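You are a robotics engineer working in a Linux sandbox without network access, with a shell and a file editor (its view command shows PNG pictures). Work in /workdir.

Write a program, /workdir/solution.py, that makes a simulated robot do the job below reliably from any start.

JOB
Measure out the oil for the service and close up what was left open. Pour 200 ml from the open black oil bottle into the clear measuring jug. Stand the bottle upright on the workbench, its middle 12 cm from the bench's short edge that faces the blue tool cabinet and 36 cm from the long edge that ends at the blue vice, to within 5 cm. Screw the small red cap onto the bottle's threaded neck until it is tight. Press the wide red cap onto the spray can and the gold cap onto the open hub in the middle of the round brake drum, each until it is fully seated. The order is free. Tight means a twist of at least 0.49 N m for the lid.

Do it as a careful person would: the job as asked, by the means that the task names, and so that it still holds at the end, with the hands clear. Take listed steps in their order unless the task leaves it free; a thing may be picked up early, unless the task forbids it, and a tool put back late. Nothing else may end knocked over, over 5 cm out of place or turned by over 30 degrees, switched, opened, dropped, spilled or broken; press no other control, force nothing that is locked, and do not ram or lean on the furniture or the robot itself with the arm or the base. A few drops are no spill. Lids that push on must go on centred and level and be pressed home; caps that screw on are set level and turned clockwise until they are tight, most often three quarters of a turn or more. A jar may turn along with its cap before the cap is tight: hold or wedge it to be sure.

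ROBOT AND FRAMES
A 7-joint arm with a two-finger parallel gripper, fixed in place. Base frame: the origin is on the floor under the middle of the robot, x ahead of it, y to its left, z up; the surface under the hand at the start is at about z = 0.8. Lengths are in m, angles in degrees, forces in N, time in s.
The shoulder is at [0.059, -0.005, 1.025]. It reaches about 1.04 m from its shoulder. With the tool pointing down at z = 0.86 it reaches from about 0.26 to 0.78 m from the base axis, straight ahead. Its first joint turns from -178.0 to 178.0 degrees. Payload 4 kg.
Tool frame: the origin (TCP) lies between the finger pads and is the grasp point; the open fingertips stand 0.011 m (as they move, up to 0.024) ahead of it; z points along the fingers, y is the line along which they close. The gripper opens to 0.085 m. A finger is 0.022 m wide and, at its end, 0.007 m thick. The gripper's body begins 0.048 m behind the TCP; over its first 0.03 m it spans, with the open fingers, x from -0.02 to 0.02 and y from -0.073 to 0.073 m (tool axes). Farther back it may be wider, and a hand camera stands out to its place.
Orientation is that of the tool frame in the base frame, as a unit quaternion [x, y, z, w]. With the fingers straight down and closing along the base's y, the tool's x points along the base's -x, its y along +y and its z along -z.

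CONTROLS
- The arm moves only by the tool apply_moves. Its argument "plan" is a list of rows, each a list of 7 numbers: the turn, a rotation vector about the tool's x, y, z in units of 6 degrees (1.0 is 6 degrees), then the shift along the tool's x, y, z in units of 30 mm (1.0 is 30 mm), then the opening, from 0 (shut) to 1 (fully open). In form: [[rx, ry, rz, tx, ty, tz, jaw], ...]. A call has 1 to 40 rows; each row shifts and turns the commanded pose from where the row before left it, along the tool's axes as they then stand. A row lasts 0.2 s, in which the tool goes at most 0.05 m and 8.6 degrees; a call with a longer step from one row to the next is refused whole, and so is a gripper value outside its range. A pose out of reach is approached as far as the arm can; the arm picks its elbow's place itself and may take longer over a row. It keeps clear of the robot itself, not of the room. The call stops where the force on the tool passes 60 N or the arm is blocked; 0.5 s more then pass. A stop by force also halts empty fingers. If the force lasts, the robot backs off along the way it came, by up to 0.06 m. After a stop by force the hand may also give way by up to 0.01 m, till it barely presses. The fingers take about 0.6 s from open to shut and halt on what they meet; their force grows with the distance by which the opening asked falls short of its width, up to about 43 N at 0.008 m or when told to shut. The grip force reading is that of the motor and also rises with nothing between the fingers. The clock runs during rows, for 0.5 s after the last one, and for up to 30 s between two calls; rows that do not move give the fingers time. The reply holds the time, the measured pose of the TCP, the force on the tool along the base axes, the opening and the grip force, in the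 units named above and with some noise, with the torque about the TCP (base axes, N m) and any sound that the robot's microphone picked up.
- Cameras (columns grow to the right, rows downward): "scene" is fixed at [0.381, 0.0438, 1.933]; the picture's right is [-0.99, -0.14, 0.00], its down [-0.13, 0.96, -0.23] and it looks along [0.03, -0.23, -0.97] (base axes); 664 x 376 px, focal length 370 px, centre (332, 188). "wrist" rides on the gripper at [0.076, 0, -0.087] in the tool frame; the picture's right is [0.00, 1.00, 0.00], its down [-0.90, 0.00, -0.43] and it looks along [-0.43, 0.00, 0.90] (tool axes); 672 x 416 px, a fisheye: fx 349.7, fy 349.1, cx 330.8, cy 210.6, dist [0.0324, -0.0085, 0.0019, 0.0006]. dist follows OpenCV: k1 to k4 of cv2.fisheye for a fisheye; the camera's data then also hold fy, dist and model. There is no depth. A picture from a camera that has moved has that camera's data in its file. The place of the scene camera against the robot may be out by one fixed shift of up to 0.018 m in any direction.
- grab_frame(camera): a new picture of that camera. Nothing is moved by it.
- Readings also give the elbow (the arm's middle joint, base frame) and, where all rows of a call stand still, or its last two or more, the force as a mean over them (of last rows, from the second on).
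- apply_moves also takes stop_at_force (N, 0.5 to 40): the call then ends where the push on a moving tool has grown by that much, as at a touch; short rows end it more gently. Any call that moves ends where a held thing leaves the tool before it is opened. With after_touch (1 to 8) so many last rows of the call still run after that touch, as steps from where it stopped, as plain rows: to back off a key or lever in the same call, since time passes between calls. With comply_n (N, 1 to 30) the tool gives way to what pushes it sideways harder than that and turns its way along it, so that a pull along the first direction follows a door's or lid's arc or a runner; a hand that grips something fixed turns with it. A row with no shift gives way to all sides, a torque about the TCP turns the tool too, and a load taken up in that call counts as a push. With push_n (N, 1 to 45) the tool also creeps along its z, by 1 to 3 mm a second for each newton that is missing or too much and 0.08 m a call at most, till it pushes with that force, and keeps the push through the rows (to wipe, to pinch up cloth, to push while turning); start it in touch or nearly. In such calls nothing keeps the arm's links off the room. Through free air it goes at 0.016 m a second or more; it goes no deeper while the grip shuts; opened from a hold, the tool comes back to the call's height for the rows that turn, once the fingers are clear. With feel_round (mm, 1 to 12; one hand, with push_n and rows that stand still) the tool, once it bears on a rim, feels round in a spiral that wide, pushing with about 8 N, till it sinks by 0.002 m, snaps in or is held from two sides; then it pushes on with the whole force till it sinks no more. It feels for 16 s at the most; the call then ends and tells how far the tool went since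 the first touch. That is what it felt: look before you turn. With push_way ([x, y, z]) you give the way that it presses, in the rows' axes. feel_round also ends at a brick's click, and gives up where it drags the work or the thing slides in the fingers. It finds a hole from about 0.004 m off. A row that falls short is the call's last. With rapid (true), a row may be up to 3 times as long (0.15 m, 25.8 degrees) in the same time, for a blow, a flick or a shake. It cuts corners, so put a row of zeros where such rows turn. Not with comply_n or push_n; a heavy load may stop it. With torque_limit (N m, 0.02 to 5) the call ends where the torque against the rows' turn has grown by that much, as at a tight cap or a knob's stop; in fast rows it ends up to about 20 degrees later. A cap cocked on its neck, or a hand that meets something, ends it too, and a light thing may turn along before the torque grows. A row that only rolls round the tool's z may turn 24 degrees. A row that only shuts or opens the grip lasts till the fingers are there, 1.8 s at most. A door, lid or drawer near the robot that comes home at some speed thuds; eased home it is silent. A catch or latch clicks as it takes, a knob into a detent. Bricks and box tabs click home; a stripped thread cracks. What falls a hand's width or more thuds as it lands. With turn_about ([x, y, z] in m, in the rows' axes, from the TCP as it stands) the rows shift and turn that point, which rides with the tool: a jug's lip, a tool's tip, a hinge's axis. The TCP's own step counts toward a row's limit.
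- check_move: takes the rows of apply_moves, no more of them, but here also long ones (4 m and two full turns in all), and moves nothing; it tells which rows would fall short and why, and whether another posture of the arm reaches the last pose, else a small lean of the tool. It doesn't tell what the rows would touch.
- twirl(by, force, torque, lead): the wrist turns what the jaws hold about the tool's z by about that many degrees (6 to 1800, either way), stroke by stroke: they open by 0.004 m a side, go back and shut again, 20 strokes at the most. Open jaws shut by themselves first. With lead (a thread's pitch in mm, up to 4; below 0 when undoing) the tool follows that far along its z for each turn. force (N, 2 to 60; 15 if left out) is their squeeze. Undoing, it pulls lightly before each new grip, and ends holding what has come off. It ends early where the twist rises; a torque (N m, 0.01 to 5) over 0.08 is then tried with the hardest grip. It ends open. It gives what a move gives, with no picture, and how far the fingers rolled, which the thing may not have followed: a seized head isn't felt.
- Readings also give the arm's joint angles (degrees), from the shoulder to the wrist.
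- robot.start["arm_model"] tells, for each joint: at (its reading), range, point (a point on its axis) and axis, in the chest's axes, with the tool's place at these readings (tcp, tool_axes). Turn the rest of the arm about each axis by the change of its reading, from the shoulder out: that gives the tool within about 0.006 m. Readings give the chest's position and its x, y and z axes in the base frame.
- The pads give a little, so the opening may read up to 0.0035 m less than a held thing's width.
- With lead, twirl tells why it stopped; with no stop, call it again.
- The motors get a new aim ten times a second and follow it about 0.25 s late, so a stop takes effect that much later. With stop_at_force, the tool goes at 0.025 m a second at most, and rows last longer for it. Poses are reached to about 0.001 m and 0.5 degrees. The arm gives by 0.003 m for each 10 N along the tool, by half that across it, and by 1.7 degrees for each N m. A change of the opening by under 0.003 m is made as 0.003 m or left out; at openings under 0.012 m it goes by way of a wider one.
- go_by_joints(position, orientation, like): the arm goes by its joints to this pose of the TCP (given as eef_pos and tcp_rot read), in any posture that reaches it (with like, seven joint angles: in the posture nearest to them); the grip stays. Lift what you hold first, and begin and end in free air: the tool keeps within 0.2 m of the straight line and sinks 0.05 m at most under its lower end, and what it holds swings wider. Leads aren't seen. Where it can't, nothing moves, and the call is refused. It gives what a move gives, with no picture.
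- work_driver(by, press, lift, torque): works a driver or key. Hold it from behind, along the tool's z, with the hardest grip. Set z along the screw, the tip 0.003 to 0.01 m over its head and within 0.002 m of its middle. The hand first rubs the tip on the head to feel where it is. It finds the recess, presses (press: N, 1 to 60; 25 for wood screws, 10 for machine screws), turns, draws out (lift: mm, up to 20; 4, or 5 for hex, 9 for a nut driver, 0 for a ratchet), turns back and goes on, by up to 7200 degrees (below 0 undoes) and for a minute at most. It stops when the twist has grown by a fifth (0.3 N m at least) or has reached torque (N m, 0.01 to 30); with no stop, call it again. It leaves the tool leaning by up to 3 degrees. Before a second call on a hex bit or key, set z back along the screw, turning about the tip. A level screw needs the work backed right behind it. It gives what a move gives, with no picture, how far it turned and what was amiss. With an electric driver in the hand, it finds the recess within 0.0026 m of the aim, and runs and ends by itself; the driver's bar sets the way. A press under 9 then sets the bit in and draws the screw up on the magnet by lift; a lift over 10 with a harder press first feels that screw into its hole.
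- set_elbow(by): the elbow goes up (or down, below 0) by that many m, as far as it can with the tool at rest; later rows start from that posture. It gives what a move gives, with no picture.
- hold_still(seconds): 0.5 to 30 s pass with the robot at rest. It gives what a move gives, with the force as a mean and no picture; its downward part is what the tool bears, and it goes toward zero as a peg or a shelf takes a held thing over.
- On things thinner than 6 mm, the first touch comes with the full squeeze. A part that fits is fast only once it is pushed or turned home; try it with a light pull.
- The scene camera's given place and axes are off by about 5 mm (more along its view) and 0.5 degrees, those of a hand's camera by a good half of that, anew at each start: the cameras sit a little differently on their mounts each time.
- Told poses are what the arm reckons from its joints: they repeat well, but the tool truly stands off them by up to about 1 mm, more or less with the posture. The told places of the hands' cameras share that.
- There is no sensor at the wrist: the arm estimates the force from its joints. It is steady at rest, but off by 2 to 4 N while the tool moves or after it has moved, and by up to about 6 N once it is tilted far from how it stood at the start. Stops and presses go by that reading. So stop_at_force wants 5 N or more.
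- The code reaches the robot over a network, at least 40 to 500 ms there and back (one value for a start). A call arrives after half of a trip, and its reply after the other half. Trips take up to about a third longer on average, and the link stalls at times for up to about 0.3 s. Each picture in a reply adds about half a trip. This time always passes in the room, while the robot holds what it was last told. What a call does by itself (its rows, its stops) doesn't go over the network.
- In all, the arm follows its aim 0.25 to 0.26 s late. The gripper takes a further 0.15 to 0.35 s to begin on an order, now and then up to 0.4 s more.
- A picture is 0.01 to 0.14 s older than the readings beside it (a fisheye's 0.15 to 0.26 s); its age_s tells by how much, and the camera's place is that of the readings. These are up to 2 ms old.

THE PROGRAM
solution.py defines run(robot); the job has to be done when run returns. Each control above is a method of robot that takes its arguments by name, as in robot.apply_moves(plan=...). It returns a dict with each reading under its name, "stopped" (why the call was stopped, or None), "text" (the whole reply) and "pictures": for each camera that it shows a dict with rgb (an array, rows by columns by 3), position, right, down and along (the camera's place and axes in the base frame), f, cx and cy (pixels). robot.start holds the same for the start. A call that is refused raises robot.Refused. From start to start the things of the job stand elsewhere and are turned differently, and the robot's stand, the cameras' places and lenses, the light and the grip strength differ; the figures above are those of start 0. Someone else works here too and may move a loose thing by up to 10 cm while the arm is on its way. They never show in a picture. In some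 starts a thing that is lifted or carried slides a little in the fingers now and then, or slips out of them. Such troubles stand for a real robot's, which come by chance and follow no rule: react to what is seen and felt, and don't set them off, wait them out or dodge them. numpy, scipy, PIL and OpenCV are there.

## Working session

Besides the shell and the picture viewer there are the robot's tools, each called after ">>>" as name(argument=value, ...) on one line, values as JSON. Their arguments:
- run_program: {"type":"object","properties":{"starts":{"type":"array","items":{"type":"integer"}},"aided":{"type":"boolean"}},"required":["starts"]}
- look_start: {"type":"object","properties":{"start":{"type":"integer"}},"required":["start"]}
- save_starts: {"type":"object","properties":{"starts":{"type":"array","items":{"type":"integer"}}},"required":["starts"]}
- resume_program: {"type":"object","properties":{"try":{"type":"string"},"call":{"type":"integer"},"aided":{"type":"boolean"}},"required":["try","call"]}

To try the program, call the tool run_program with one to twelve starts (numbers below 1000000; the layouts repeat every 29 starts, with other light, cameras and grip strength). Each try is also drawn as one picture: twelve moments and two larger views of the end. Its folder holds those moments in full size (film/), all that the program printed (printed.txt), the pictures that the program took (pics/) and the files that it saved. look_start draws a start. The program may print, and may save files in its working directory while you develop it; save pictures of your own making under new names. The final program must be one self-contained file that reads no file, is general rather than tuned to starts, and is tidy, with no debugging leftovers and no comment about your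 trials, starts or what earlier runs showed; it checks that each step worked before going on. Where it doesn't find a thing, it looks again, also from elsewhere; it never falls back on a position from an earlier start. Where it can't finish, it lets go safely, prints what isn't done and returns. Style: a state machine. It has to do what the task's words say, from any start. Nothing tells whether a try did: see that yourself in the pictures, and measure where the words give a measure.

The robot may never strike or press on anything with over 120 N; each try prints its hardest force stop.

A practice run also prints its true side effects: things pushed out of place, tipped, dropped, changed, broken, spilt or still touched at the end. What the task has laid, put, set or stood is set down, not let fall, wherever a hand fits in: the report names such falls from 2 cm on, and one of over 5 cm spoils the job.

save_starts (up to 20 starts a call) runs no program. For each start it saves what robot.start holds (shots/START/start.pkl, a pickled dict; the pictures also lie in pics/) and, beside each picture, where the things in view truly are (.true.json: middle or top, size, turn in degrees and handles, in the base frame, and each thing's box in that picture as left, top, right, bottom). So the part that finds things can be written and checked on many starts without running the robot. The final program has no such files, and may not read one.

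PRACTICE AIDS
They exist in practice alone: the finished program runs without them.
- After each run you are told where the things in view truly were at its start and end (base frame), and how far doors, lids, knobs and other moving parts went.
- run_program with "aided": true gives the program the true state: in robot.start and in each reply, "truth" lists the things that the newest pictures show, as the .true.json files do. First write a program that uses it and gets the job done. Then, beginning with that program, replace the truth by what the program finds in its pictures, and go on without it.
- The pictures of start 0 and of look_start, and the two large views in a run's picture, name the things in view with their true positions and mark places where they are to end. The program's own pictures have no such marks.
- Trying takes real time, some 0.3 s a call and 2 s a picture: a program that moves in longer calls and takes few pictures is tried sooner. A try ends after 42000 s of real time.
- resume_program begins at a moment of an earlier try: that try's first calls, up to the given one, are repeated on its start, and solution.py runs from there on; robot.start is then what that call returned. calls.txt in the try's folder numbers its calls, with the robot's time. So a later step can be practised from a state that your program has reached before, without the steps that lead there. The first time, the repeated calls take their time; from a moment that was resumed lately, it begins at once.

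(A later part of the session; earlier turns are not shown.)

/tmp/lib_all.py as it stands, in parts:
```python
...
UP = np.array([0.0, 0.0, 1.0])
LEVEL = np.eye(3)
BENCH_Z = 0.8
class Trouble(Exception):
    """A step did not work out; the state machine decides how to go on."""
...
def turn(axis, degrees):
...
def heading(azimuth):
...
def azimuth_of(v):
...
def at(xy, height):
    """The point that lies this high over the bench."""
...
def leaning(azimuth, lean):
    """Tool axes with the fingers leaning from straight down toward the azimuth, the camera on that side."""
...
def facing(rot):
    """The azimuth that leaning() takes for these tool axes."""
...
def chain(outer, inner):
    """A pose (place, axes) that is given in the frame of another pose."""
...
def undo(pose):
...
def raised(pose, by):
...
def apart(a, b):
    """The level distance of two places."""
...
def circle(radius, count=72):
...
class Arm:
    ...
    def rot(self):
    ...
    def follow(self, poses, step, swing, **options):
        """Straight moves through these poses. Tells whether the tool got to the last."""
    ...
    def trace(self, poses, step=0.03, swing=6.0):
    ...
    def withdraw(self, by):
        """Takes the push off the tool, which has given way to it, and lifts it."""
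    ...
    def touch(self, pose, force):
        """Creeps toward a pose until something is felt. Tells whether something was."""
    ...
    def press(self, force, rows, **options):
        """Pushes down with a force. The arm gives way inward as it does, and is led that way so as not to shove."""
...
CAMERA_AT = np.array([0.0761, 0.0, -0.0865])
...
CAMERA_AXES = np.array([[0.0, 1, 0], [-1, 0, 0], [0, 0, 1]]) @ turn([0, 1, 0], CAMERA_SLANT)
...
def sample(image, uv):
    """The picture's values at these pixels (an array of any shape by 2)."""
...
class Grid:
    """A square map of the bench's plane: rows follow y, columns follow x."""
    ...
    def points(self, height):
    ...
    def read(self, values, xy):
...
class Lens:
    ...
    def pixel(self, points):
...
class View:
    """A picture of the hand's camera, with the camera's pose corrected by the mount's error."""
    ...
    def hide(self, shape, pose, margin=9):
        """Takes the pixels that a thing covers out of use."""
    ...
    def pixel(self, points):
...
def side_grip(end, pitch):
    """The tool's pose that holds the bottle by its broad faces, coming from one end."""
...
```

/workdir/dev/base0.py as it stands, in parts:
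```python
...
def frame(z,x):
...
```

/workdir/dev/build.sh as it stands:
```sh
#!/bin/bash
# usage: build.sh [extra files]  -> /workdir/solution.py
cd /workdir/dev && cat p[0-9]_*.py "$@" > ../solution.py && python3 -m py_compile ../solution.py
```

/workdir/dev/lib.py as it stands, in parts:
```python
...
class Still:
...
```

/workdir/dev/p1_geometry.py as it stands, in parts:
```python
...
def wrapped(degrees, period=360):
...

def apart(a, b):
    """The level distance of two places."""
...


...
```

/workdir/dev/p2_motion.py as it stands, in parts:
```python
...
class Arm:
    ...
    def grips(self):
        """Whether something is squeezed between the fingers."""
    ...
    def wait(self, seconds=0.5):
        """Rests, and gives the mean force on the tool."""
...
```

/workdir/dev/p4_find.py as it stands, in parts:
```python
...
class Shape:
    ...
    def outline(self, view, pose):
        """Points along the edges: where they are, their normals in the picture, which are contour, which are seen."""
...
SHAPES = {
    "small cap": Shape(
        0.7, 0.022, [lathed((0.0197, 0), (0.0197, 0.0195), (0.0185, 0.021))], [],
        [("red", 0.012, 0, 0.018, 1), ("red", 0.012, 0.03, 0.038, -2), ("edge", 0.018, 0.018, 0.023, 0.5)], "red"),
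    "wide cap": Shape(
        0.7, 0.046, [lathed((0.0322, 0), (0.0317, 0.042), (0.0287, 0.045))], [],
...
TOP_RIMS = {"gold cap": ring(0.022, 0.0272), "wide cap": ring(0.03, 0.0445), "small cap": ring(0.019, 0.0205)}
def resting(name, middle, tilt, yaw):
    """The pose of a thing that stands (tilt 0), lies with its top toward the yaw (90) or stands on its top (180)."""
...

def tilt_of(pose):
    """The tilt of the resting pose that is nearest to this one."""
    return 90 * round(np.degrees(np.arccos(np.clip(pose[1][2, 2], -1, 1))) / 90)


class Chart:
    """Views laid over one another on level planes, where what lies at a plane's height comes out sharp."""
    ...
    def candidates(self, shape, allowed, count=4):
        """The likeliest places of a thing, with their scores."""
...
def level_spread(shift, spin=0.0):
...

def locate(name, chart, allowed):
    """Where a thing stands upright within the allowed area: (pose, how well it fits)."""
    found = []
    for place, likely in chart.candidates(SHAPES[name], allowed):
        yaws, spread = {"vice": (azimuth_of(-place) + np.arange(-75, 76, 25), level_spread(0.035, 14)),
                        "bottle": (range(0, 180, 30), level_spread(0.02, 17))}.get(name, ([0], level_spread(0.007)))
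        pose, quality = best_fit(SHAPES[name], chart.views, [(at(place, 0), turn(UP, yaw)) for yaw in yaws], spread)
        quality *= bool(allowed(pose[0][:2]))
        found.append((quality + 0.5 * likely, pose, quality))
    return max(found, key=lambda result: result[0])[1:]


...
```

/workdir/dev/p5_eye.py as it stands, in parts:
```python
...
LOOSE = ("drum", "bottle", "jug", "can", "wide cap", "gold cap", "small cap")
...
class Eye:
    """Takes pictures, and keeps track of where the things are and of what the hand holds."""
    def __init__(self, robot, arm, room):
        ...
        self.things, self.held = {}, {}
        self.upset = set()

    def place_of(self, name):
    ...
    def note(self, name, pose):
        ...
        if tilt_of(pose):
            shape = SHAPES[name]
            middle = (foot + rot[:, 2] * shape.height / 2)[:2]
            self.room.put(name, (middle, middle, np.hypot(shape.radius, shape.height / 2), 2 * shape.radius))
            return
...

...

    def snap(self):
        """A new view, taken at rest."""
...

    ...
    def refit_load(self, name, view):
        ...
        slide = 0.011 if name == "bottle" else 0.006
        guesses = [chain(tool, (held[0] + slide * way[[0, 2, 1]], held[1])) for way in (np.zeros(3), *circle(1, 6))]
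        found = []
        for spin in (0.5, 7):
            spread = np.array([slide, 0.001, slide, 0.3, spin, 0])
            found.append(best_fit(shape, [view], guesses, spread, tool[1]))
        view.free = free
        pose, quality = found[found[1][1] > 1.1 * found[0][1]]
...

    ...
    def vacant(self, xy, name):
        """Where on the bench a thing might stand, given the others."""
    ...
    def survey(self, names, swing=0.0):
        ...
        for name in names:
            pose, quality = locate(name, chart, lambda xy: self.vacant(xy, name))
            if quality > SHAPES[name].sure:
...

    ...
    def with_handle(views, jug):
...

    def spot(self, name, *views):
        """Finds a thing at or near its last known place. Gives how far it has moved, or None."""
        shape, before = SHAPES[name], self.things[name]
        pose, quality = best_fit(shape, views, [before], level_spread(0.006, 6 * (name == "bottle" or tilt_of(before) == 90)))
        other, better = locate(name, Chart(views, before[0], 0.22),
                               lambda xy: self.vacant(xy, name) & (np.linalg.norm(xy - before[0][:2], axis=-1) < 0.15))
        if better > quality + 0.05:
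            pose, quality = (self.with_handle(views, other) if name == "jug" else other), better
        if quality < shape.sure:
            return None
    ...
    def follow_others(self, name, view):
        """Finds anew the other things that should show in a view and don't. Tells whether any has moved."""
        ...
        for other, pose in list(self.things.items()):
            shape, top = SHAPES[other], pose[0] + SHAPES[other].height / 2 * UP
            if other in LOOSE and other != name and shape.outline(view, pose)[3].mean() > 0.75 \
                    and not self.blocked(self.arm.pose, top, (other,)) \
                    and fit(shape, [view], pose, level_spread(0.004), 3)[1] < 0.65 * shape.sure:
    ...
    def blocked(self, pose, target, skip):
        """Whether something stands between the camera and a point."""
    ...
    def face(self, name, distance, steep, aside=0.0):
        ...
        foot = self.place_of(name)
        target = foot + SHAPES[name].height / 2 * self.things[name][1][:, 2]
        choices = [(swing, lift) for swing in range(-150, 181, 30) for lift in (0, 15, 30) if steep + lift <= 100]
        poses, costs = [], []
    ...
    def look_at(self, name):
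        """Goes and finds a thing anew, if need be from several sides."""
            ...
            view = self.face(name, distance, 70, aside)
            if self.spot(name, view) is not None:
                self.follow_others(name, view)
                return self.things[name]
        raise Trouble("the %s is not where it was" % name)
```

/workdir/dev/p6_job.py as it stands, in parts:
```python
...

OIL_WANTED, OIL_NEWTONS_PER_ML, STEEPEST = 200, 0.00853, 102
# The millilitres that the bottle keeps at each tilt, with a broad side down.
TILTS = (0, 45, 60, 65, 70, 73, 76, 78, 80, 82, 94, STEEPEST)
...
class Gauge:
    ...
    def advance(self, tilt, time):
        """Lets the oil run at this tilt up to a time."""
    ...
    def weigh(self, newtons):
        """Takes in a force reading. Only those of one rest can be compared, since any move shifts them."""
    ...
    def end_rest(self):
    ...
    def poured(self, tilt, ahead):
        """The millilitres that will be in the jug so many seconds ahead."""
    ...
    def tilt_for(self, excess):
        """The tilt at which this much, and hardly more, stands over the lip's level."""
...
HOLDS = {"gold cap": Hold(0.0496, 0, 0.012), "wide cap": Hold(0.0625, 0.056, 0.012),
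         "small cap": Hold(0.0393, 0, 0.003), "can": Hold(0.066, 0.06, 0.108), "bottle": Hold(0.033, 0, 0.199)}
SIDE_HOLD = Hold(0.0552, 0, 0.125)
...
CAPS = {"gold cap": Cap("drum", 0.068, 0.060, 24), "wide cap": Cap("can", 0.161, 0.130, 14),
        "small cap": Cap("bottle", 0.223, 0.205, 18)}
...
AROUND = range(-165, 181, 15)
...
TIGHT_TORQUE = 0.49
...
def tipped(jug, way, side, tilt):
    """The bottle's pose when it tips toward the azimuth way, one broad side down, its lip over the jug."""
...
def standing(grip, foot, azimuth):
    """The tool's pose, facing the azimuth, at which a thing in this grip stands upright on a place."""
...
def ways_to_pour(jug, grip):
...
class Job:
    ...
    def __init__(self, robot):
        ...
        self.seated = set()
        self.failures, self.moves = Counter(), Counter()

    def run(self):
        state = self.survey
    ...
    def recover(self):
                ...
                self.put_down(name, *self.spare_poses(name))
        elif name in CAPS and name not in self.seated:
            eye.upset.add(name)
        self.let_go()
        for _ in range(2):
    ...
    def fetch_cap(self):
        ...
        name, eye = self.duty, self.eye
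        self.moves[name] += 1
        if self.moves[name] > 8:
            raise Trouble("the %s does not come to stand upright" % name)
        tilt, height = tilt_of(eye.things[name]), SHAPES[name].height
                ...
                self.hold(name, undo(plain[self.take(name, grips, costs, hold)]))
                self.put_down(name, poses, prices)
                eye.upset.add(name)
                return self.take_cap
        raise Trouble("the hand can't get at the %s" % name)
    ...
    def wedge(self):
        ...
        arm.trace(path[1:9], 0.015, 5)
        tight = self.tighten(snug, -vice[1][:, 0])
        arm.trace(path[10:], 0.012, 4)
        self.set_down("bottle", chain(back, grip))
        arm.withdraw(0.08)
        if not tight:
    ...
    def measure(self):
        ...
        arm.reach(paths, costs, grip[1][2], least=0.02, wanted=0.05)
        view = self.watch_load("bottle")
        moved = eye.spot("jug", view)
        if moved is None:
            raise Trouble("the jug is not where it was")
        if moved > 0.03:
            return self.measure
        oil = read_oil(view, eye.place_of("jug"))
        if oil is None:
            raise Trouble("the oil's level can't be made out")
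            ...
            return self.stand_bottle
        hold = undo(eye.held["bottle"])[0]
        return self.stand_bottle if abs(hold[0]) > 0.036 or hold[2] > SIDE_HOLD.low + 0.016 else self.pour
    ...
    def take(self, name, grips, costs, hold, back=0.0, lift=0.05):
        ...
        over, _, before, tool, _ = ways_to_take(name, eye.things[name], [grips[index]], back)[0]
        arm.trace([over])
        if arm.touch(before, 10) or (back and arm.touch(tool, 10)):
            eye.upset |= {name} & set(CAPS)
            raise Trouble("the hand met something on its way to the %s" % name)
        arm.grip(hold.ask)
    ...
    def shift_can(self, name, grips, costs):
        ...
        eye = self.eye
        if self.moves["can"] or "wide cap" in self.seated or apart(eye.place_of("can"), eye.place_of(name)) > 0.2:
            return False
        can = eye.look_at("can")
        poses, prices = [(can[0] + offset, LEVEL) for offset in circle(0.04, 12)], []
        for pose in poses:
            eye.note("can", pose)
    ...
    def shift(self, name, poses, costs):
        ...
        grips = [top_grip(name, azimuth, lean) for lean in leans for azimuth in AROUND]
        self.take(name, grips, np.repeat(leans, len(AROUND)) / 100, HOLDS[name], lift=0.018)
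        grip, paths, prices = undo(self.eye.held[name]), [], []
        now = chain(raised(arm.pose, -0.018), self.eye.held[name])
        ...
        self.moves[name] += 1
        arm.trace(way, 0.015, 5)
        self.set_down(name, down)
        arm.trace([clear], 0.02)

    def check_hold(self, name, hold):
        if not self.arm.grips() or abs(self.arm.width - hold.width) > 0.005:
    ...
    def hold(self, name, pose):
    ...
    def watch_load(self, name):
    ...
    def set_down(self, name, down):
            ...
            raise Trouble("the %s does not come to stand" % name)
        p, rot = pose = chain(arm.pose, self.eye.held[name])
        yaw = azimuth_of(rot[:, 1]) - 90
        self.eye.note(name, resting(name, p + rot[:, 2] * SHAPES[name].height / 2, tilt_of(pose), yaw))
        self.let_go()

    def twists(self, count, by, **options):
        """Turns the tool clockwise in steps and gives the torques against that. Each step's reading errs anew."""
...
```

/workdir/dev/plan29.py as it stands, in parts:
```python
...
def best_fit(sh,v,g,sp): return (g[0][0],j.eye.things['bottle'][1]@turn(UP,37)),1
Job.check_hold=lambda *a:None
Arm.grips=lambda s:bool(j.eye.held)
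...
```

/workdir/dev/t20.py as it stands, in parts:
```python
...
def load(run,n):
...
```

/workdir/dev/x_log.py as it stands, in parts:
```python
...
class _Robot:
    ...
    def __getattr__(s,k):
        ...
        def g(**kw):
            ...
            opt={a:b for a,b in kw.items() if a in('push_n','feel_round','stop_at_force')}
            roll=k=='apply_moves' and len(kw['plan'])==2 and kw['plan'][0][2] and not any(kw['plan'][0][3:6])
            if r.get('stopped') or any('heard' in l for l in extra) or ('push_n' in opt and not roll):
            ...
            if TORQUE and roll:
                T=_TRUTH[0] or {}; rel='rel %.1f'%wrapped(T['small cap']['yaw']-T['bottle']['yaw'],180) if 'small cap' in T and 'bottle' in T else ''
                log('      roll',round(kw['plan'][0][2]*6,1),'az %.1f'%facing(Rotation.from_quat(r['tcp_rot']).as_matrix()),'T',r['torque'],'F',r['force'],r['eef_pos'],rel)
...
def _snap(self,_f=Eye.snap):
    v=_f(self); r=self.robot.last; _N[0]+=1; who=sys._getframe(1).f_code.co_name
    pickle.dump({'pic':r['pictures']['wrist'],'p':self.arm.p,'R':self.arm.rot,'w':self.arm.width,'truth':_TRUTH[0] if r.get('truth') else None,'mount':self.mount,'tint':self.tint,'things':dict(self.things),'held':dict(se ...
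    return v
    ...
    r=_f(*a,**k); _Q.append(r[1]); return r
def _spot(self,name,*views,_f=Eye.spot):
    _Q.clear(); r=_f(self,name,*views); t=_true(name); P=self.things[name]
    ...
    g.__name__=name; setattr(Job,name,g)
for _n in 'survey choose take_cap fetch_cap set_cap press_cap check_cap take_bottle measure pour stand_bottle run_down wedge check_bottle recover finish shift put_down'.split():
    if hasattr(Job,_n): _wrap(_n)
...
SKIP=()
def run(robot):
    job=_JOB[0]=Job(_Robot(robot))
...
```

```bash
cd /workdir/dev; cp -r . /tmp/dev_backup_1000 2>/dev/null; python3 - <<'EOF'
import re
def sub(f,a,b,n=1):
    s=open(f).read(); assert s.count(a)==n,(f,a,s.count(a)); open(f,'w').write(s.replace(a,b))
# ---- p4
sub('p4_find.py','''def locate(name, chart, allowed):
    """Where a thing stands upright within the allowed area: (pose, how well it fits)."""
    found = []
    for place, likely in chart.candidates(SHAPES[name], allowed):
        yaws, spread = {"vice": (azimuth_of(-place) + np.arange(-75, 76, 25), level_spread(0.035, 14)),
                        "bottle": (range(0, 180, 30), level_spread(0.02, 17))}.get(name, ([0], level_spread(0.007)))
        pose, quality = best_fit(SHAPES[name], chart.views, [(at(place, 0), turn(UP, yaw)) for yaw in yaws], spread)
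        quality *= bool(allowed(pose[0][:2]))
        found.append((quality + 0.5 * likely, pose, quality))
    return max(found, key=lambda result: result[0])[1:]
''','''def locate(name, chart, allowed, tilts=(0,)):
    """Where a thing rests within the allowed area, at one of these tilts: (pose, how well it fits)."""
    found = []
    for place, likely in chart.candidates(SHAPES[name], allowed):
        for tilt in tilts:
            if name == "vice":
                yaws, spread = azimuth_of(-place) + np.arange(-75, 76, 25), level_spread(0.035, 14)
            elif name == "bottle":
                yaws, spread = range(0, 180, 30), level_spread(0.02, 17)
            else:
                yaws, spread = (range(0, 360, 30), level_spread(0.012, 17)) if tilt == 90 else ([0], level_spread(0.007))
            pose, quality = best_fit(SHAPES[name], chart.views, [resting(name, place, tilt, yaw) for yaw in yaws], spread)
            quality *= bool(allowed(middle_of(name, pose)[:2]))
            found.append((quality + 0.5 * likely, pose, quality))
    return max(found, key=lambda result: result[0])[1:]


def shows_hollow(name, view, pose):
    """Whether a standing cap shows its inside, which lies in shade, rather than its top."""
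    top = at(pose[0], SHAPES[name].height)
    away, radius = azimuth_of(top - view.place), 0.95 * TOP_RIMS[name][:, 0].max()
    far_half = top + [[share * radius * heading(away + aside) for aside in range(-75, 76, 15)]
                      for share in (0.5, 0.7, 0.85)]
    around = view.pixel(Grid(top, 0.15, 0.005).points(0))
    bench = sample(view.rgb[..., 0], around)[sample(view.maps["bench"], around) > 0.5]
    return len(bench) > 50 and np.percentile(sample(view.rgb[..., 0], view.pixel(far_half)), 25) < 0.92 * np.median(bench)
''')
sub('p4_find.py','''def tilt_of(pose):''','''def middle_of(name, pose):
    return pose[0] + SHAPES[name].height / 2 * pose[1][:, 2]


def tilt_of(pose):''')
# ---- p5
sub('p5_eye.py','''        self.upset = set()
''','''        self.handled = set()
''')
sub('p5_eye.py','''            shape = SHAPES[name]
            middle = (foot + rot[:, 2] * shape.height / 2)[:2]
''','''            shape, middle = SHAPES[name], middle_of(name, pose)[:2]
''')
sub('p5_eye.py','''    def snap(self):''','''    def tilts(self, name):
        """How a thing may rest: a cap that the hand has been at may have fallen over."""
        return (0, 90) if name in self.handled and name in TOP_RIMS else (0,)

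    def snap(self):''')
sub('p5_eye.py','''        guesses = [chain(tool, (held[0] + slide * way[[0, 2, 1]], held[1])) for way in (np.zeros(3), *circle(1, 6))]
        found = []
        for spin in (0.5, 7):
            spread = np.array([slide, 0.001, slide, 0.3, spin, 0])
            found.append(best_fit(shape, [view], guesses, spread, tool[1]))
''','''        near = [(held[0] + slide * way[[0, 2, 1]], held[1]) for way in (np.zeros(3), *circle(1, 6))]
        far = [chain((np.zeros(3), turn([0, 1, 0], swing)), (held[0] - sunk * held[1][:, 2], held[1]))
               for swing in range(-20, 21, 10) for sunk in (0, 0.02, 0.04, 0.06) if name == "bottle"]
        found = []
        for guesses, spin in ((near, 0.5), (near + far, 7)):
            spread = np.array([slide, 0.001, slide, 0.3, spin, 0])
            found.append(best_fit(shape, [view], [chain(tool, guess) for guess in guesses], spread, tool[1]))
''')
sub('p5_eye.py','''locate(name, chart, lambda xy: self.vacant(xy, name))''','''locate(name, chart, lambda xy: self.vacant(xy, name), self.tilts(name))''')
sub('p5_eye.py','''    def spot(self, name, *views):
        """Finds a thing at or near its last known place. Gives how far it has moved, or None."""
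        shape, before = SHAPES[name], self.things[name]
        pose, quality = best_fit(shape, views, [before], level_spread(0.006, 6 * (name == "bottle" or tilt_of(before) == 90)))
        other, better = locate(name, Chart(views, before[0], 0.22),
                               lambda xy: self.vacant(xy, name) & (np.linalg.norm(xy - before[0][:2], axis=-1) < 0.15))
        if better > quality + 0.05:
            pose, quality = (self.with_handle(views, other) if name == "jug" else other), better
''','''    def spot(self, name, view, tilts=()):
        """Finds a thing at or near its last known place. Gives how far it has moved, or None."""
        shape, before = SHAPES[name], self.things[name]

        def nearby(xy):
            return self.vacant(xy, name) & (np.linalg.norm(xy - before[0][:2], axis=-1) < 0.15)

        spin = 6 if name == "bottle" or tilt_of(before) == 90 else 0
        pose, quality = best_fit(shape, [view], [before], level_spread(0.006, spin))
        other, better = locate(name, Chart([view], before[0], 0.22), nearby, tilts or (tilt_of(before),))
        if better > quality + (0.01 if tilt_of(other) == 90 else 0.05):
            pose, quality = (self.with_handle([view], other) if name == "jug" else other), better
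''')
sub('p5_eye.py','''            shape, top = SHAPES[other], pose[0] + SHAPES[other].height / 2 * UP
            if other in LOOSE and other != name and shape.outline(view, pose)[3].mean() > 0.75 \\
                    and not self.blocked(self.arm.pose, top, (other,)) \\''','''            shape = SHAPES[other]
            if other in LOOSE and other != name and shape.outline(view, pose)[3].mean() > 0.75 \\
                    and not self.blocked(self.arm.pose, middle_of(other, pose), (other,)) \\''')
sub('p5_eye.py','''        target = foot + SHAPES[name].height / 2 * self.things[name][1][:, 2]
''','''        target = middle_of(name, self.things[name])
''')
sub('p5_eye.py','''            if self.spot(name, view) is not None:
                self.follow_others(name, view)
''','''            if self.spot(name, view, self.tilts(name)) is not None:
                pose = self.things[name]
                if 90 in self.tilts(name) and tilt_of(pose) != 90 and pose[0][2] < BENCH_Z + 0.05:
                    self.note(name, resting(name, pose[0], 180 * shows_hollow(name, view, pose), 0))
                self.follow_others(name, view)
''')
# ---- p6
sub('p6_job.py','''        elif name in CAPS and name not in self.seated:
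            eye.upset.add(name)
''','')
sub('p6_job.py','''                self.put_down(name, poses, prices)
                eye.upset.add(name)
''','''                self.put_down(name, poses, prices)
''')
sub('p6_job.py','''        arm.trace([over])
        if arm.touch(before, 10) or (back and arm.touch(tool, 10)):
            eye.upset |= {name} & set(CAPS)
''','''        arm.trace([over])
        eye.handled.add(name)
        if arm.touch(before, 10) or (back and arm.touch(tool, 10)):
''')
sub('p6_job.py','''        if self.moves["can"] or "wide cap" in self.seated or apart(eye.place_of("can"), eye.place_of(name)) > 0.2:
            return False
        can = eye.look_at("can")
        poses, prices = [(can[0] + offset, LEVEL) for offset in circle(0.04, 12)], []
''','''        if self.moves["can"] > 2 or "wide cap" in self.seated or apart(eye.place_of("can"), eye.place_of(name)) > 0.2:
            return False
        can = eye.look_at("can")
        if not self.moves["can"]:
            self.can_stood = can[0]
        poses, prices = [(self.can_stood + offset, LEVEL) for offset in circle(0.04, 12)], []
''')
sub('p6_job.py','''        self.failures, self.moves = Counter(), Counter()
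''','''        self.failures, self.moves = Counter(), Counter()
        self.can_stood = None
''')
sub('p6_job.py','''        self.take(name, grips, np.repeat(leans, len(AROUND)) / 100, HOLDS[name], lift=0.018)
''','''        self.moves[name] += 1
        self.take(name, grips, np.repeat(leans, len(AROUND)) / 100, HOLDS[name], lift=0.018)
''')
sub('p6_job.py','''        self.moves[name] += 1
        arm.trace(way, 0.015, 5)
''','''        arm.trace(way, 0.015, 5)
''')
sub('p6_job.py','''        p, rot = pose = chain(arm.pose, self.eye.held[name])
        yaw = azimuth_of(rot[:, 1]) - 90
        self.eye.note(name, resting(name, p + rot[:, 2] * SHAPES[name].height / 2, tilt_of(pose), yaw))
''','''        pose = chain(arm.pose, self.eye.held[name])
        self.eye.note(name, resting(name, middle_of(name, pose), tilt_of(pose), azimuth_of(pose[1][:, 1]) - 90))
''')
sub('p6_job.py','''        tight = self.tighten(snug, -vice[1][:, 0])
        arm.trace(path[10:], 0.012, 4)
        self.set_down("bottle", chain(back, grip))
''','''        self.watch_load("bottle")
        if chain(arm.pose, eye.held["bottle"])[1][2, 2] < np.cos(np.radians(3.5)):
            raise Trouble("the bottle hangs askew")
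        tight = self.tighten(snug, vice[1])
        arm.trace(path[10:], 0.012, 4)
        self.watch_load("bottle")
        self.set_down("bottle", standing(undo(eye.held["bottle"]), back[0], facing(arm.rot)))
''')
s=open('p6_job.py').read()
a=s.index('    def twists(self'); b=s.index('def run(robot)')
s=s[:a]+'''    def twist(self, by, **options):
        """Turns the tool clockwise about the vertical and gives the torque against that."""
        self.arm.follow([(self.arm.p, turn(UP, -by) @ self.arm.rot)], 0.004, 0.51 * abs(by), **options)
        return self.arm.reply["torque"][2]

    def tighten(self, snug, vice_axes):
        """Bears down on the bottle, its foot against the vice, and turns its cap. Tells whether that came tight.

        The torque's reading errs anew after every move, so means are compared: in free air, and under load.
        """
        arm, free = self.arm, self.arm.pose
        toward, along, _ = vice_axes.T
        slack = []
        for _ in range(3):
            self.twist(-6)
            slack += [self.twist(2) for _ in range(3)]
        arm.trace([raised((snug[0] - 0.006 * toward, snug[1]), 0.008), raised(snug, 0.004)], 0.004)
        push = float(np.clip(0.55 * arm.reply["grasp_force"], 14, 22))
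        arm.press(push, 8)
        cap, lean = arm.p - 0.016 * UP, turn(along, -4)
        arm.follow([(cap + lean @ (arm.p - cap) + 0.002 * toward - 0.004 * along, lean @ arm.rot)], 0.004, 2, push_n=push)
        readings, most = [], 0.0
        while len(readings) < 20 and most < TIGHT_TORQUE + 0.22:
            readings.append(self.twist(2, push_n=push) - np.mean(slack))
            most = max(most, sum(readings[-5:]) / 5)
        upright = leaning(facing(arm.rot), 0)
        arm.withdraw(0.012)
        arm.trace([(free[0], upright)], 0.006, 2)
        return most > TIGHT_TORQUE + 0.09


'''+s[b:]
open('p6_job.py','w').write(s)
EOF
grep -n "upset" p*.py x_log.py; sed -n '/def measure/,/def stand_bottle/p' p6_job.py | head -5
```

```text
    def measure(self):
        """With the bottle upright in the hand, finds the jug and reads how much oil is in it."""
        arm, eye = self.arm, self.eye
        grip, jug = undo(eye.held["bottle"]), eye.place_of("jug")
        paths, costs = [], []
```

```bash
cd /workdir/dev; python3 - <<'EOF'
def sub(f,a,b,n=1):
    s=open(f).read(); assert s.count(a)==n,(f,a,s.count(a)); open(f,'w').write(s.replace(a,b))
sub('p6_job.py','''        if chain(arm.pose, eye.held["bottle"])[1][2, 2] < np.cos(np.radians(3.5)):
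            raise Trouble("the bottle hangs askew")
        tight = self.tighten(snug, vice[1])
        arm.trace(path[10:], 0.012, 4)
''','''        hanging = chain(arm.pose, eye.held["bottle"])
        if slant(hanging) > 4:
            raise Trouble("the bottle hangs askew")
        tight = self.tighten(snug, vice[1])
        self.hold("bottle", chain(undo(arm.pose), hanging))
        arm.trace([(path[12][0], arm.rot), *path[12:]], 0.012, 4)
''')
sub('p5_eye.py','''        found = []
        for guesses, spin in ((near, 0.5), (near + far, 7)):
            spread = np.array([slide, 0.001, slide, 0.3, spin, 0])
''','''        roll = 14 if name == "bottle" and slant(held) > 150 else 0
        found = []
        for guesses, spin in ((near, 0.5), (near + far, 7)):
            spread = np.array([slide, 0.001, slide, 0.3, spin, roll])
''')
sub('p4_find.py','''    return 90 * round(np.degrees(np.arccos(np.clip(pose[1][2, 2], -1, 1))) / 90)''','''    return 90 * round(slant(pose) / 90)''')
sub('p1_geometry.py','''def apart(a, b):''','''def slant(pose):
    """The angle between a pose's z axis and that of its frame."""
    return float(np.degrees(np.arccos(np.clip(pose[1][2, 2], -1, 1))))


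def apart(a, b):''')
s=open('p6_job.py').read()
a=s.index('        hold = undo(eye.held["bottle"])[0]'); b=s.index('    def stand_bottle')
s=s[:a]+'''        return self.aim if self.fit_to_pour() else self.stand_bottle

    def aim(self):
        """Brings the lip over the jug, short of the tilt at which oil runs, and looks whether all is still in place."""
        arm, eye = self.arm, self.eye
        grip, jug = undo(eye.held["bottle"]), eye.place_of("jug")
        paths, choices = ways_to_pour(jug, grip)
        self.spout = (jug, *choices[arm.reach(paths, upright=grip[1][2], wanted=0.02)])
        for tilt in (0, DRY_TILT):
            self.tip(tilt)
            moved = eye.spot("jug", self.watch_load("bottle"))
            if (moved or 0) > 0.012 or not self.fit_to_pour():
                self.tip(0)
                return self.measure
        return self.pour

    def pour(self):
        """Tips the bottle step by step, and meters the oil by how the load lightens while the arm is at rest."""
        arm, gauge = self.arm, self.gauge
        before = gauge.poured(0, 0)
        target, steps = OIL_WANTED - 0.05 * (OIL_WANTED - before), 0
        try:
            while (missing := target - gauge.poured(self.tilt(), 1.4)) > 0 and len(gauge.rest) < 25 and steps < 20:
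                was, wanted = self.tilt(), gauge.tilt_for(min(150, missing + 45))
                if steps == 0 or (len(gauge.rest) >= 3 and wanted > was + 0.7):
                    gauge.end_rest()
                    self.tip(wanted)
                    gauge.advance(was, arm.reply["time"] - 0.5)
                    steps += 1
                weight = arm.wait(0.7)[2]
                gauge.advance(self.tilt(), arm.reply["time"] - 0.35)
                gauge.weigh(weight)
        finally:
            gauge.end_rest()
            gauge.advance(self.tilt(), arm.reply["time"] + 0.7)
            if arm.grips():
                self.tip(0)
        if missing > 0 and gauge.poured(0, 0) < before + 3:
            raise Trouble("no more oil comes")
        return self.measure

'''+s[b:]
s=s.replace('''    def twist(self''','''    def fit_to_pour(self):
        """Whether the fingers are still well on the bottle's flat sides."""
        place = undo(self.eye.held["bottle"])[0]
        return abs(place[0]) < 0.036 and place[2] < SIDE_HOLD.low + 0.016 and self.arm.width > SIDE_HOLD.width - 0.002

    def tilt(self):
        return slant(chain(self.arm.pose, self.eye.held["bottle"]))

    def tip(self, end):
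        """Tips the bottle to this tilt, along the way that keeps its lip over the jug."""
        start, grip = self.tilt(), undo(self.eye.held["bottle"])
        tilts = np.linspace(start, end, 2 + int(abs(end - start) / 5))[1:]
        self.arm.trace([chain(tipped(*self.spout, tilt), grip) for tilt in tilts], 0.045, 8)

    def twist(self''')
s=s.replace('''        self.can_stood = None
''','''        self.can_stood = self.spout = None
''')
s=s.replace('''OIL_WANTED, OIL_NEWTONS_PER_ML, STEEPEST = 200, 0.00853, 102
''','''OIL_WANTED, OIL_NEWTONS_PER_ML = 200, 0.00853
DRY_TILT, STEEPEST = 60, 102
''')
open('p6_job.py','w').write(s)
sub('x_log.py',"take_bottle measure pour","take_bottle measure aim pour")
sub('x_log.py',"def _spot(self,name,*views,_f=Eye.spot):","def _spot(self,name,*views,_f=Eye.spot):")
sub('x_log.py',"roll=k=='apply_moves' and len(kw['plan'])==2 and kw['plan'][0][2] and not any(kw['plan'][0][3:6])","roll=k=='apply_moves' and sys._getframe(4).f_code.co_name=='twist'")
sub('x_log.py',"'rel %.1f'%wrapped(T['small cap']['yaw']-T['bottle']['yaw'],180)","'rel %.1f yaw %.1f tilt %s'%(wrapped(T['small cap']['yaw']-T['bottle']['yaw'],180),T['bottle']['yaw'],T['bottle']['tilt'])")
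EOF
grep -n "_getframe(4)" x_log.py; sed -i 's/_getframe(4)/_getframe(4) if 0 else sys._getframe(4)/;s/sys._getframe(4) if 0 else //' x_log.py; grep -n "def call" -A4 p2_motion.py; ./build.sh x_log.py && for i in 0 1 9 23; do OMP_NUM_THREADS=1 python3 plan29.py $i; done
```

```text
30:            roll=k=='apply_moves' and sys._getframe(4).f_code.co_name=='twist'
264:    def call(self, control, **arguments):
265-        """Works one of the robot's controls. Tells whether it ran to its end."""
266-        self.reply = control(**arguments)
267-        self.sounds += "".join(text for text in self.reply["text"].splitlines() if text.startswith("heard"))
268-        return not self.reply["stopped"]
0 take 876/0.2/15|set_c 25/0.2/15|take 312/0.3/15|set_c 61/0.1/15|SHIFT 415/0.2/0|take 41/0.3/54|measu 322/0.1/54|put_d 187/0.1/54|take 47/0.2/54|measu 322/0.1/54|The jug holds 200 ml.
put_d 187/0.1/54|take 72/0.5/0|set_c 21/0.5/0|wedge 45/0.4/0| 20s
1 take 606/0.2/15|set_c 59/0.1/15|take 159/0.2/25|set_c 48/0.2/25|SHIFT 66/0.2/20|take 28/0.4/70|measu 287/0.1/70|put_d 221/0.1/70|take 31/0.2/70|measu 287/0.1/70|The jug holds 200 ml.
put_d 221/0.1/70|take 67/0.3/0|set_c 22/0.4/0|wedge 54/0.6/0| 15s
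9 take 797/0.1/25|set_c 18/0.1/25|SHIFT 215/0.1/25|take 87/0.2/25|set_c 62/0.1/25|take 32/0.4/62|measu 271/0.1/62|put_d 179/0.1/62|take 26/0.3/62|measu 271/0.1/62|The jug holds 200 ml.
put_d 179/0.1/62|take 78/0.2/0|set_c 19/0.3/0|wedge 63/0.4/0| 19s
23 take 828/0.1/15|set_c 33/0.1/15|take 177/0.2/25|set_c 56/0.1/25|take 7/1.1/70|measu 101/0.6/70|put_d 148/0.6/70|take 29/0.6/70|measu 101/0.2/70|The jug holds 200 ml.
put_d 148/0.1/70|take 70/0.3/0|set_c 22/0.4/0|wedge 74/0.4/0| 21s
```

```bash
cd /workdir/dev; sed -i 's/^Job.check_hold=lambda \*a:None/Job.check_hold=lambda *a:None\nJob.fit_to_pour=lambda s:True/' plan29.py; cat > t30.py <<'EOF'
from plan29 import *
import plan29
pic=Still(0).start['pictures']['wrist']
rows=[]
for pitch in (12,28):
  ims=[]
  for tilt in (0,30,60,80):
    grip=side_grip(0,pitch); jug=at((0.5,0),0); W=tipped(jug,0,1,tilt); tool=chain(W,grip)
    ax=CAMERA_AXES@tool[1].T
    p=dict(pic,position=tool[0]+tool[1]@CAMERA_AT,right=ax[0],down=ax[1],along=ax[2])
    v=View(p,0.055); v.hide(SHAPES['bottle'],W)
    pts,n,c,seen=SHAPES['jug'].outline(v,(jug,LEVEL)); uv=v.pixel(pts+jug)
    im=np.uint8(np.dstack([v.free*128]*3))
    for u,s in zip(uv,seen): cv2.circle(im,tuple(np.int32(u).tolist()),2,(0,255,0) if s else (0,0,255),-1)
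    cv2.putText(im,'pitch %d tilt %d seen %.2f'%(pitch,tilt,seen.mean()),(5,20),0,0.7,(0,255,255),2); ims.append(cv2.resize(im,None,fx=0.5,fy=0.5))
  rows.append(np.hstack(ims))
cv2.imwrite('v.png',np.vstack(rows))
EOF
OMP_NUM_THREADS=1 python3 t30.py
```

```text
(no output)
```

View /workdir/dev/v.png

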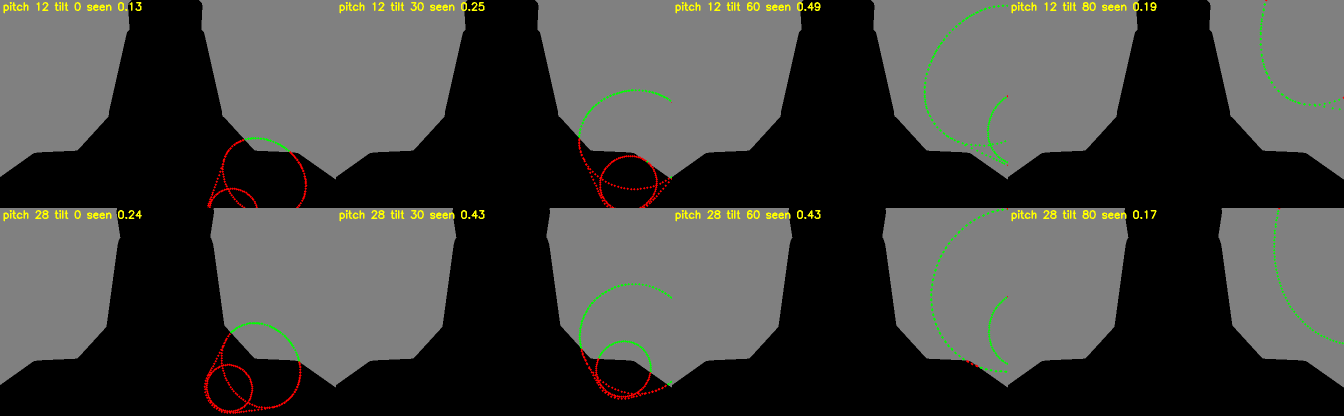

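```bash
cd /workdir/dev; python3 - <<'EOF'
def sub(f,a,b,n=1):
    s=open(f).read(); assert s.count(a)==n,(f,a,s.count(a)); open(f,'w').write(s.replace(a,b))
sub('p6_job.py','''        for tilt in (0, DRY_TILT):
            self.tip(tilt)
            moved = eye.spot("jug", self.watch_load("bottle"))
            if (moved or 0) > 0.012 or not self.fit_to_pour():
                self.tip(0)
                return self.measure
        return self.pour
''','''        self.watch_load("bottle")
        if self.fit_to_pour():
            self.tip(DRY_TILT)
            moved = eye.spot("jug", self.watch_load("bottle"))
            if self.fit_to_pour() and (moved or 0) < 0.012:
                return self.pour
            self.tip(0)
        self.count("aim", 6, "the bottle does not come to hang right over the jug")
        return self.measure
''')
sub('p6_job.py','''        self.moves[name] += 1
        if self.moves[name] > 8:
            raise Trouble("the %s does not come to stand upright" % name)
''','''        self.count(name, 8, "the %s does not come to stand upright" % name)
''')
sub('p6_job.py','''    def check_hold(self''','''    def count(self, move, most, complaint):
        """Keeps a move from being repeated without end."""
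        self.moves[move] += 1
        if self.moves[move] > most:
            raise Trouble(complaint)

    def check_hold(self''')
sub('p6_job.py','DRY_TILT, STEEPEST = 60, 102','DRY_TILT, STEEPEST = 55, 102')
EOF
./build.sh x_log.py && for i in 0 23; do OMP_NUM_THREADS=1 python3 plan29.py $i; done
```

```text
0 take 876/0.2/15|set_c 25/0.2/15|take 312/0.3/15|set_c 61/0.1/15|SHIFT 415/0.2/0|take 41/0.3/54|measu 322/0.1/54|aim 84/0.8/97|measu 322/0.2/54|The jug holds 200 ml.
put_d 187/0.2/54|take 72/0.5/0|set_c 21/0.5/0|wedge 45/0.4/0| 20s
23 take 828/0.1/15|set_c 33/0.1/15|take 177/0.2/25|set_c 56/0.1/25|take 7/1.1/70|measu 101/0.6/70|aim 94/0.3/94|measu 101/0.6/70|The jug holds 200 ml.
put_d 148/0.6/70|take 70/0.3/0|set_c 22/0.4/0|wedge 74/0.4/0| 19s
```

>>> run_program(starts=[4,8,15,21], aided=true)

```text
start 4: the program ran to its end; ended at 412 s after 234 calls; force stops 0; side effects: none; picture: runs/035_start4/film.png
truly, at the start (base frame, m): motor oil bottle middle [0.354, 0.281, 0.911], turned 173.0 degrees; measuring jug middle [0.357, 0.444, 0.872], turned 167.0 degrees; workbench top top [0.55, 0.33, 0.8], turned 180.0 degrees; penetrating oil can middle [0.715, 0.306, 0.881], turned 126.0 degrees; brake drum middle [0.718, -0.076, 0.834], turned 61.0 degrees; vice jaw middle [0.24, -0.1, 0.87], slid to -0.0 (shut 0.0, open 0.08); lid middle [0.43, 0.01, 0.811], turned 180.0 degrees; spark plug middle [0.49, 0.12, 0.843], turned -166.0 degrees; grease cap middle [0.53, -0.11, 0.815], turned 180.0 degrees; vice screw bar middle [0.165, -0.1, 0.846], turned to -0.0 degrees (shut 0.0, open 200.0); mower cylinder head middle [0.49, 0.12, 0.818], turned -166.0 degrees; wheel nut middle [0.67, -0.09, 0.856], turned 61.0 degrees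; wheel nut middle [0.704, -0.028, 0.856], turned 61.0 degrees
truly, at the end (base frame, m): motor oil bottle middle [0.35, 0.168, 0.911], turned -100.0 degrees; measuring jug middle [0.357, 0.444, 0.872], turned 167.0 degrees; workbench top top [0.55, 0.33, 0.8], turned 180.0 degrees; penetrating oil can middle [0.713, 0.307, 0.881], turned 126.0 degrees; brake drum middle [0.718, -0.076, 0.834], turned 61.0 degrees; lid middle [0.35, 0.168, 1.016], turned 164.0 degrees; vice jaw middle [0.24, -0.1, 0.87], slid to 0.0 (shut 0.0, open 0.08); vice screw bar middle [0.165, -0.1, 0.846], turned to 0.0 degrees (shut 0.0, open 200.0); spark plug middle [0.49, 0.12, 0.843], turned -166.0 degrees; mower cylinder head middle [0.49, 0.12, 0.818], turned -166.0 degrees
truly, parts that move: vice jaw slides from 0 (shut) to 80 (open) mm: -0 at the start, -0 to -0 on the way, 0 at the end; vice screw bar turns from 0 (shut) to 200 (open) degrees: -0 at the start, -0 to -0 on the way, 0 at the end; first side latch turns from 0 (shut) to 80 (open) degrees: 55 at the start, 55 to 55 on the way, 55 at the end; second front latch turns from 0 (shut) to 80 (open) degrees: 55 at the start, 55 to 55 on the way, 55 at the end
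The jug holds 223 ml.

start 8: the program ran to its end; ended at 915 s after 576 calls; force stops 0; side effects: brake drum/cap tipped; brake drum/cap is still touched; picture: runs/035_start8/film.png
truly, at the start (base frame, m): motor oil bottle middle [0.49, 0.583, 0.911], turned -177.0 degrees; measuring jug middle [0.388, 0.72, 0.872], turned 0.0 degrees; workbench top top [0.55, 0.63, 0.8], turned 180.0 degrees; penetrating oil can middle [0.628, 0.647, 0.881], turned -68.0 degrees; brake drum middle [0.768, 0.206, 0.834], turned -39.0 degrees; vice jaw middle [0.24, 0.2, 0.87], slid to -0.0 (shut 0.0, open 0.08); vice screw bar middle [0.165, 0.2, 0.846], turned to -0.0 degrees (shut 0.0, open 200.0); grease cap middle [0.53, 0.19, 0.815], turned 180.0 degrees; lid middle [0.43, 0.31, 0.811], turned 180.0 degrees
truly, at the end (base frame, m): motor oil bottle middle [0.407, 0.236, 0.911], turned -90.0 degrees; measuring jug middle [0.388, 0.72, 0.872], turned 0.0 degrees; workbench top top [0.55, 0.63, 0.8], turned 180.0 degrees; penetrating oil can middle [0.628, 0.647, 0.881], turned -68.0 degrees; brake drum middle [0.768, 0.206, 0.834], turned -39.0 degrees; grease cap middle [0.639, 0.176, 1.459], turned 17.0 degrees
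truly, parts that move: vice jaw slides from 0 (shut) to 80 (open) mm: -0 at the start, -0 to -0 on the way, -0 at the end; vice screw bar turns from 0 (shut) to 200 (open) degrees: -0 at the start, -0 to -0 on the way, -0 at the end; first side latch turns from 0 (shut) to 80 (open) degrees: 55 at the start, 55 to 55 on the way, 55 at the end; second front latch turns from 0 (shut) to 80 (open) degrees: 55 at the start, 55 to 55 on the way, 55 at the end
take_cap: a move fell short: stopped in row 4: the held thing left the tool; the commanded pose is now the measured one
The jug holds 202 ml.
wedge: the bottle hangs askew
wedge: the bottle hangs askew
wedge: the bottle hangs askew
wedge: the bottle hangs askew
wedge: the bottle hangs askew
set_cap: the arm was stopped on its way: the held thing left the tool; the commanded pose is now the measured one
fetch_cap: the fingers don't hold the gold cap
recover: no way found for the arm
recover: no way found for the arm
recover: no way found for the arm
recover: no way found for the arm
recover: no way found for the arm
recover: no way found for the arm
recover: no way found for the arm
recover: no way found for the arm
recover: no way found for the arm
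recover: no way found for the arm
recover: no way found for the arm
recover: no way found for the arm
recover: no way found for the arm
recover: no way found for the arm
recover: no way found for the arm
recover: no way found for the arm
recover: no way found for the arm
recover: no way found for the arm
recover: no way found for the arm
recover: no way found for the arm
recover: no way found for the arm
recover: no way found for the arm
Not done: the gold cap is not pressed home on the hub
Not done: the small cap is not tight on the bottle

start 15: the program ran to its end; ended at 525 s after 329 calls; force stops 0; side effects: none; picture: runs/035_start15/film.png
truly, at the start (base frame, m): motor oil bottle middle [0.367, -0.421, 0.911], turned 177.0 degrees; measuring jug middle [0.506, -0.592, 0.872], turned 31.0 degrees; workbench top top [0.43, -0.65, 0.8], turned 90.0 degrees; penetrating oil can middle [0.267, -0.736, 0.881], turned 63.0 degrees; brake drum middle [-0.011, -0.85, 0.834], turned 41.0 degrees; vice jaw middle [0.0, -0.34, 0.87], slid to -0.0 (shut 0.0, open 0.08); vice screw bar middle [0.0, -0.265, 0.846], turned to -0.0 degrees (shut 0.0, open 200.0)
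truly, at the end (base frame, m): motor oil bottle middle [0.264, -0.481, 0.911], turned 135.0 degrees; measuring jug middle [0.506, -0.592, 0.872], turned 31.0 degrees; workbench top top [0.43, -0.65, 0.8], turned 90.0 degrees; penetrating oil can middle [0.285, -0.701, 0.881], turned 63.0 degrees; brake drum middle [-0.011, -0.85, 0.834], turned 41.0 degrees; lid middle [0.264, -0.481, 1.016], turned -119.0 degrees; vice jaw middle [0.0, -0.34, 0.87], slid to 0.0 (shut 0.0, open 0.08); vice screw bar middle [0.0, -0.265, 0.846], turned to 0.0 degrees (shut 0.0, open 200.0); spark plug middle [0.22, -0.59, 0.843], turned 104.0 degrees; lid middle [0.285, -0.701, 0.953], turned 113.0 degrees; mower cylinder head middle [0.22, -0.59, 0.818], turned 104.0 degrees
truly, parts that move: vice jaw slides from 0 (shut) to 80 (open) mm: -0 at the start, -0 to -0 on the way, 0 at the end; vice screw bar turns from 0 (shut) to 200 (open) degrees: -0 at the start, -0 to -0 on the way, 0 at the end; first side latch turns from 0 (shut) to 80 (open) degrees: 55 at the start, 55 to 55 on the way, 55 at the end
The jug holds 201 ml.
check_bottle: the bottle is not at its place

start 21: the program ran to its end; ended at 914 s after 485 calls; force stops 0; side effects: motor oil tipped; picture: runs/035_start21/film.png
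truly, at the start (base frame, m): motor oil bottle middle [0.516, -0.007, 0.911], turned 135.0 degrees; measuring jug middle [0.712, -0.056, 0.872], turned 16.0 degrees; workbench top top [0.693, -0.156, 0.8], turned 135.0 degrees; penetrating oil can middle [0.648, -0.327, 0.881], turned -137.0 degrees; brake drum middle [0.621, -0.544, 0.834], turned -53.0 degrees; spark plug middle [0.502, -0.262, 0.843], turned 149.0 degrees; lid middle [0.382, -0.297, 0.811], turned 135.0 degrees; mower cylinder head middle [0.502, -0.262, 0.818], turned 149.0 degrees; vice jaw middle [0.169, -0.24, 0.87], slid to -0.0 (shut 0.0, open 0.08); grease cap middle [0.368, -0.453, 0.815], turned 135.0 degrees; vice screw bar middle [0.117, -0.187, 0.846], turned to -0.0 degrees (shut 0.0, open 200.0)
truly, at the end (base frame, m): motor oil bottle middle [0.442, -0.207, 0.866], turned 39.0 degrees; measuring jug middle [0.712, -0.056, 0.872], turned 16.0 degrees; workbench top top [0.693, -0.156, 0.8], turned 135.0 degrees; penetrating oil can middle [0.615, -0.307, 0.881], turned -137.0 degrees; brake drum middle [0.621, -0.544, 0.834], turned -53.0 degrees; vice jaw middle [0.169, -0.24, 0.87], slid to -0.0 (shut 0.0, open 0.08)
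truly, parts that move: vice jaw slides from 0 (shut) to 80 (open) mm: -0 at the start, -0 to -0 on the way, -0 at the end; vice screw bar turns from 0 (shut) to 200 (open) degrees: -0 at the start, -0 to -0 on the way, -0 at the end; first side latch turns from 0 (shut) to 80 (open) degrees: 55 at the start, 55 to 55 on the way, 55 at the end
The jug holds 196 ml.
set_cap: the small cap does not go onto its seat
wedge: a move fell short: stopped in row 5: the held thing left the tool; the commanded pose is now the measured one
wedge: the bottle has not been found
wedge: the bottle has not been found
wedge: the bottle has not been found
Not done: the small cap is not tight on the bottle
```

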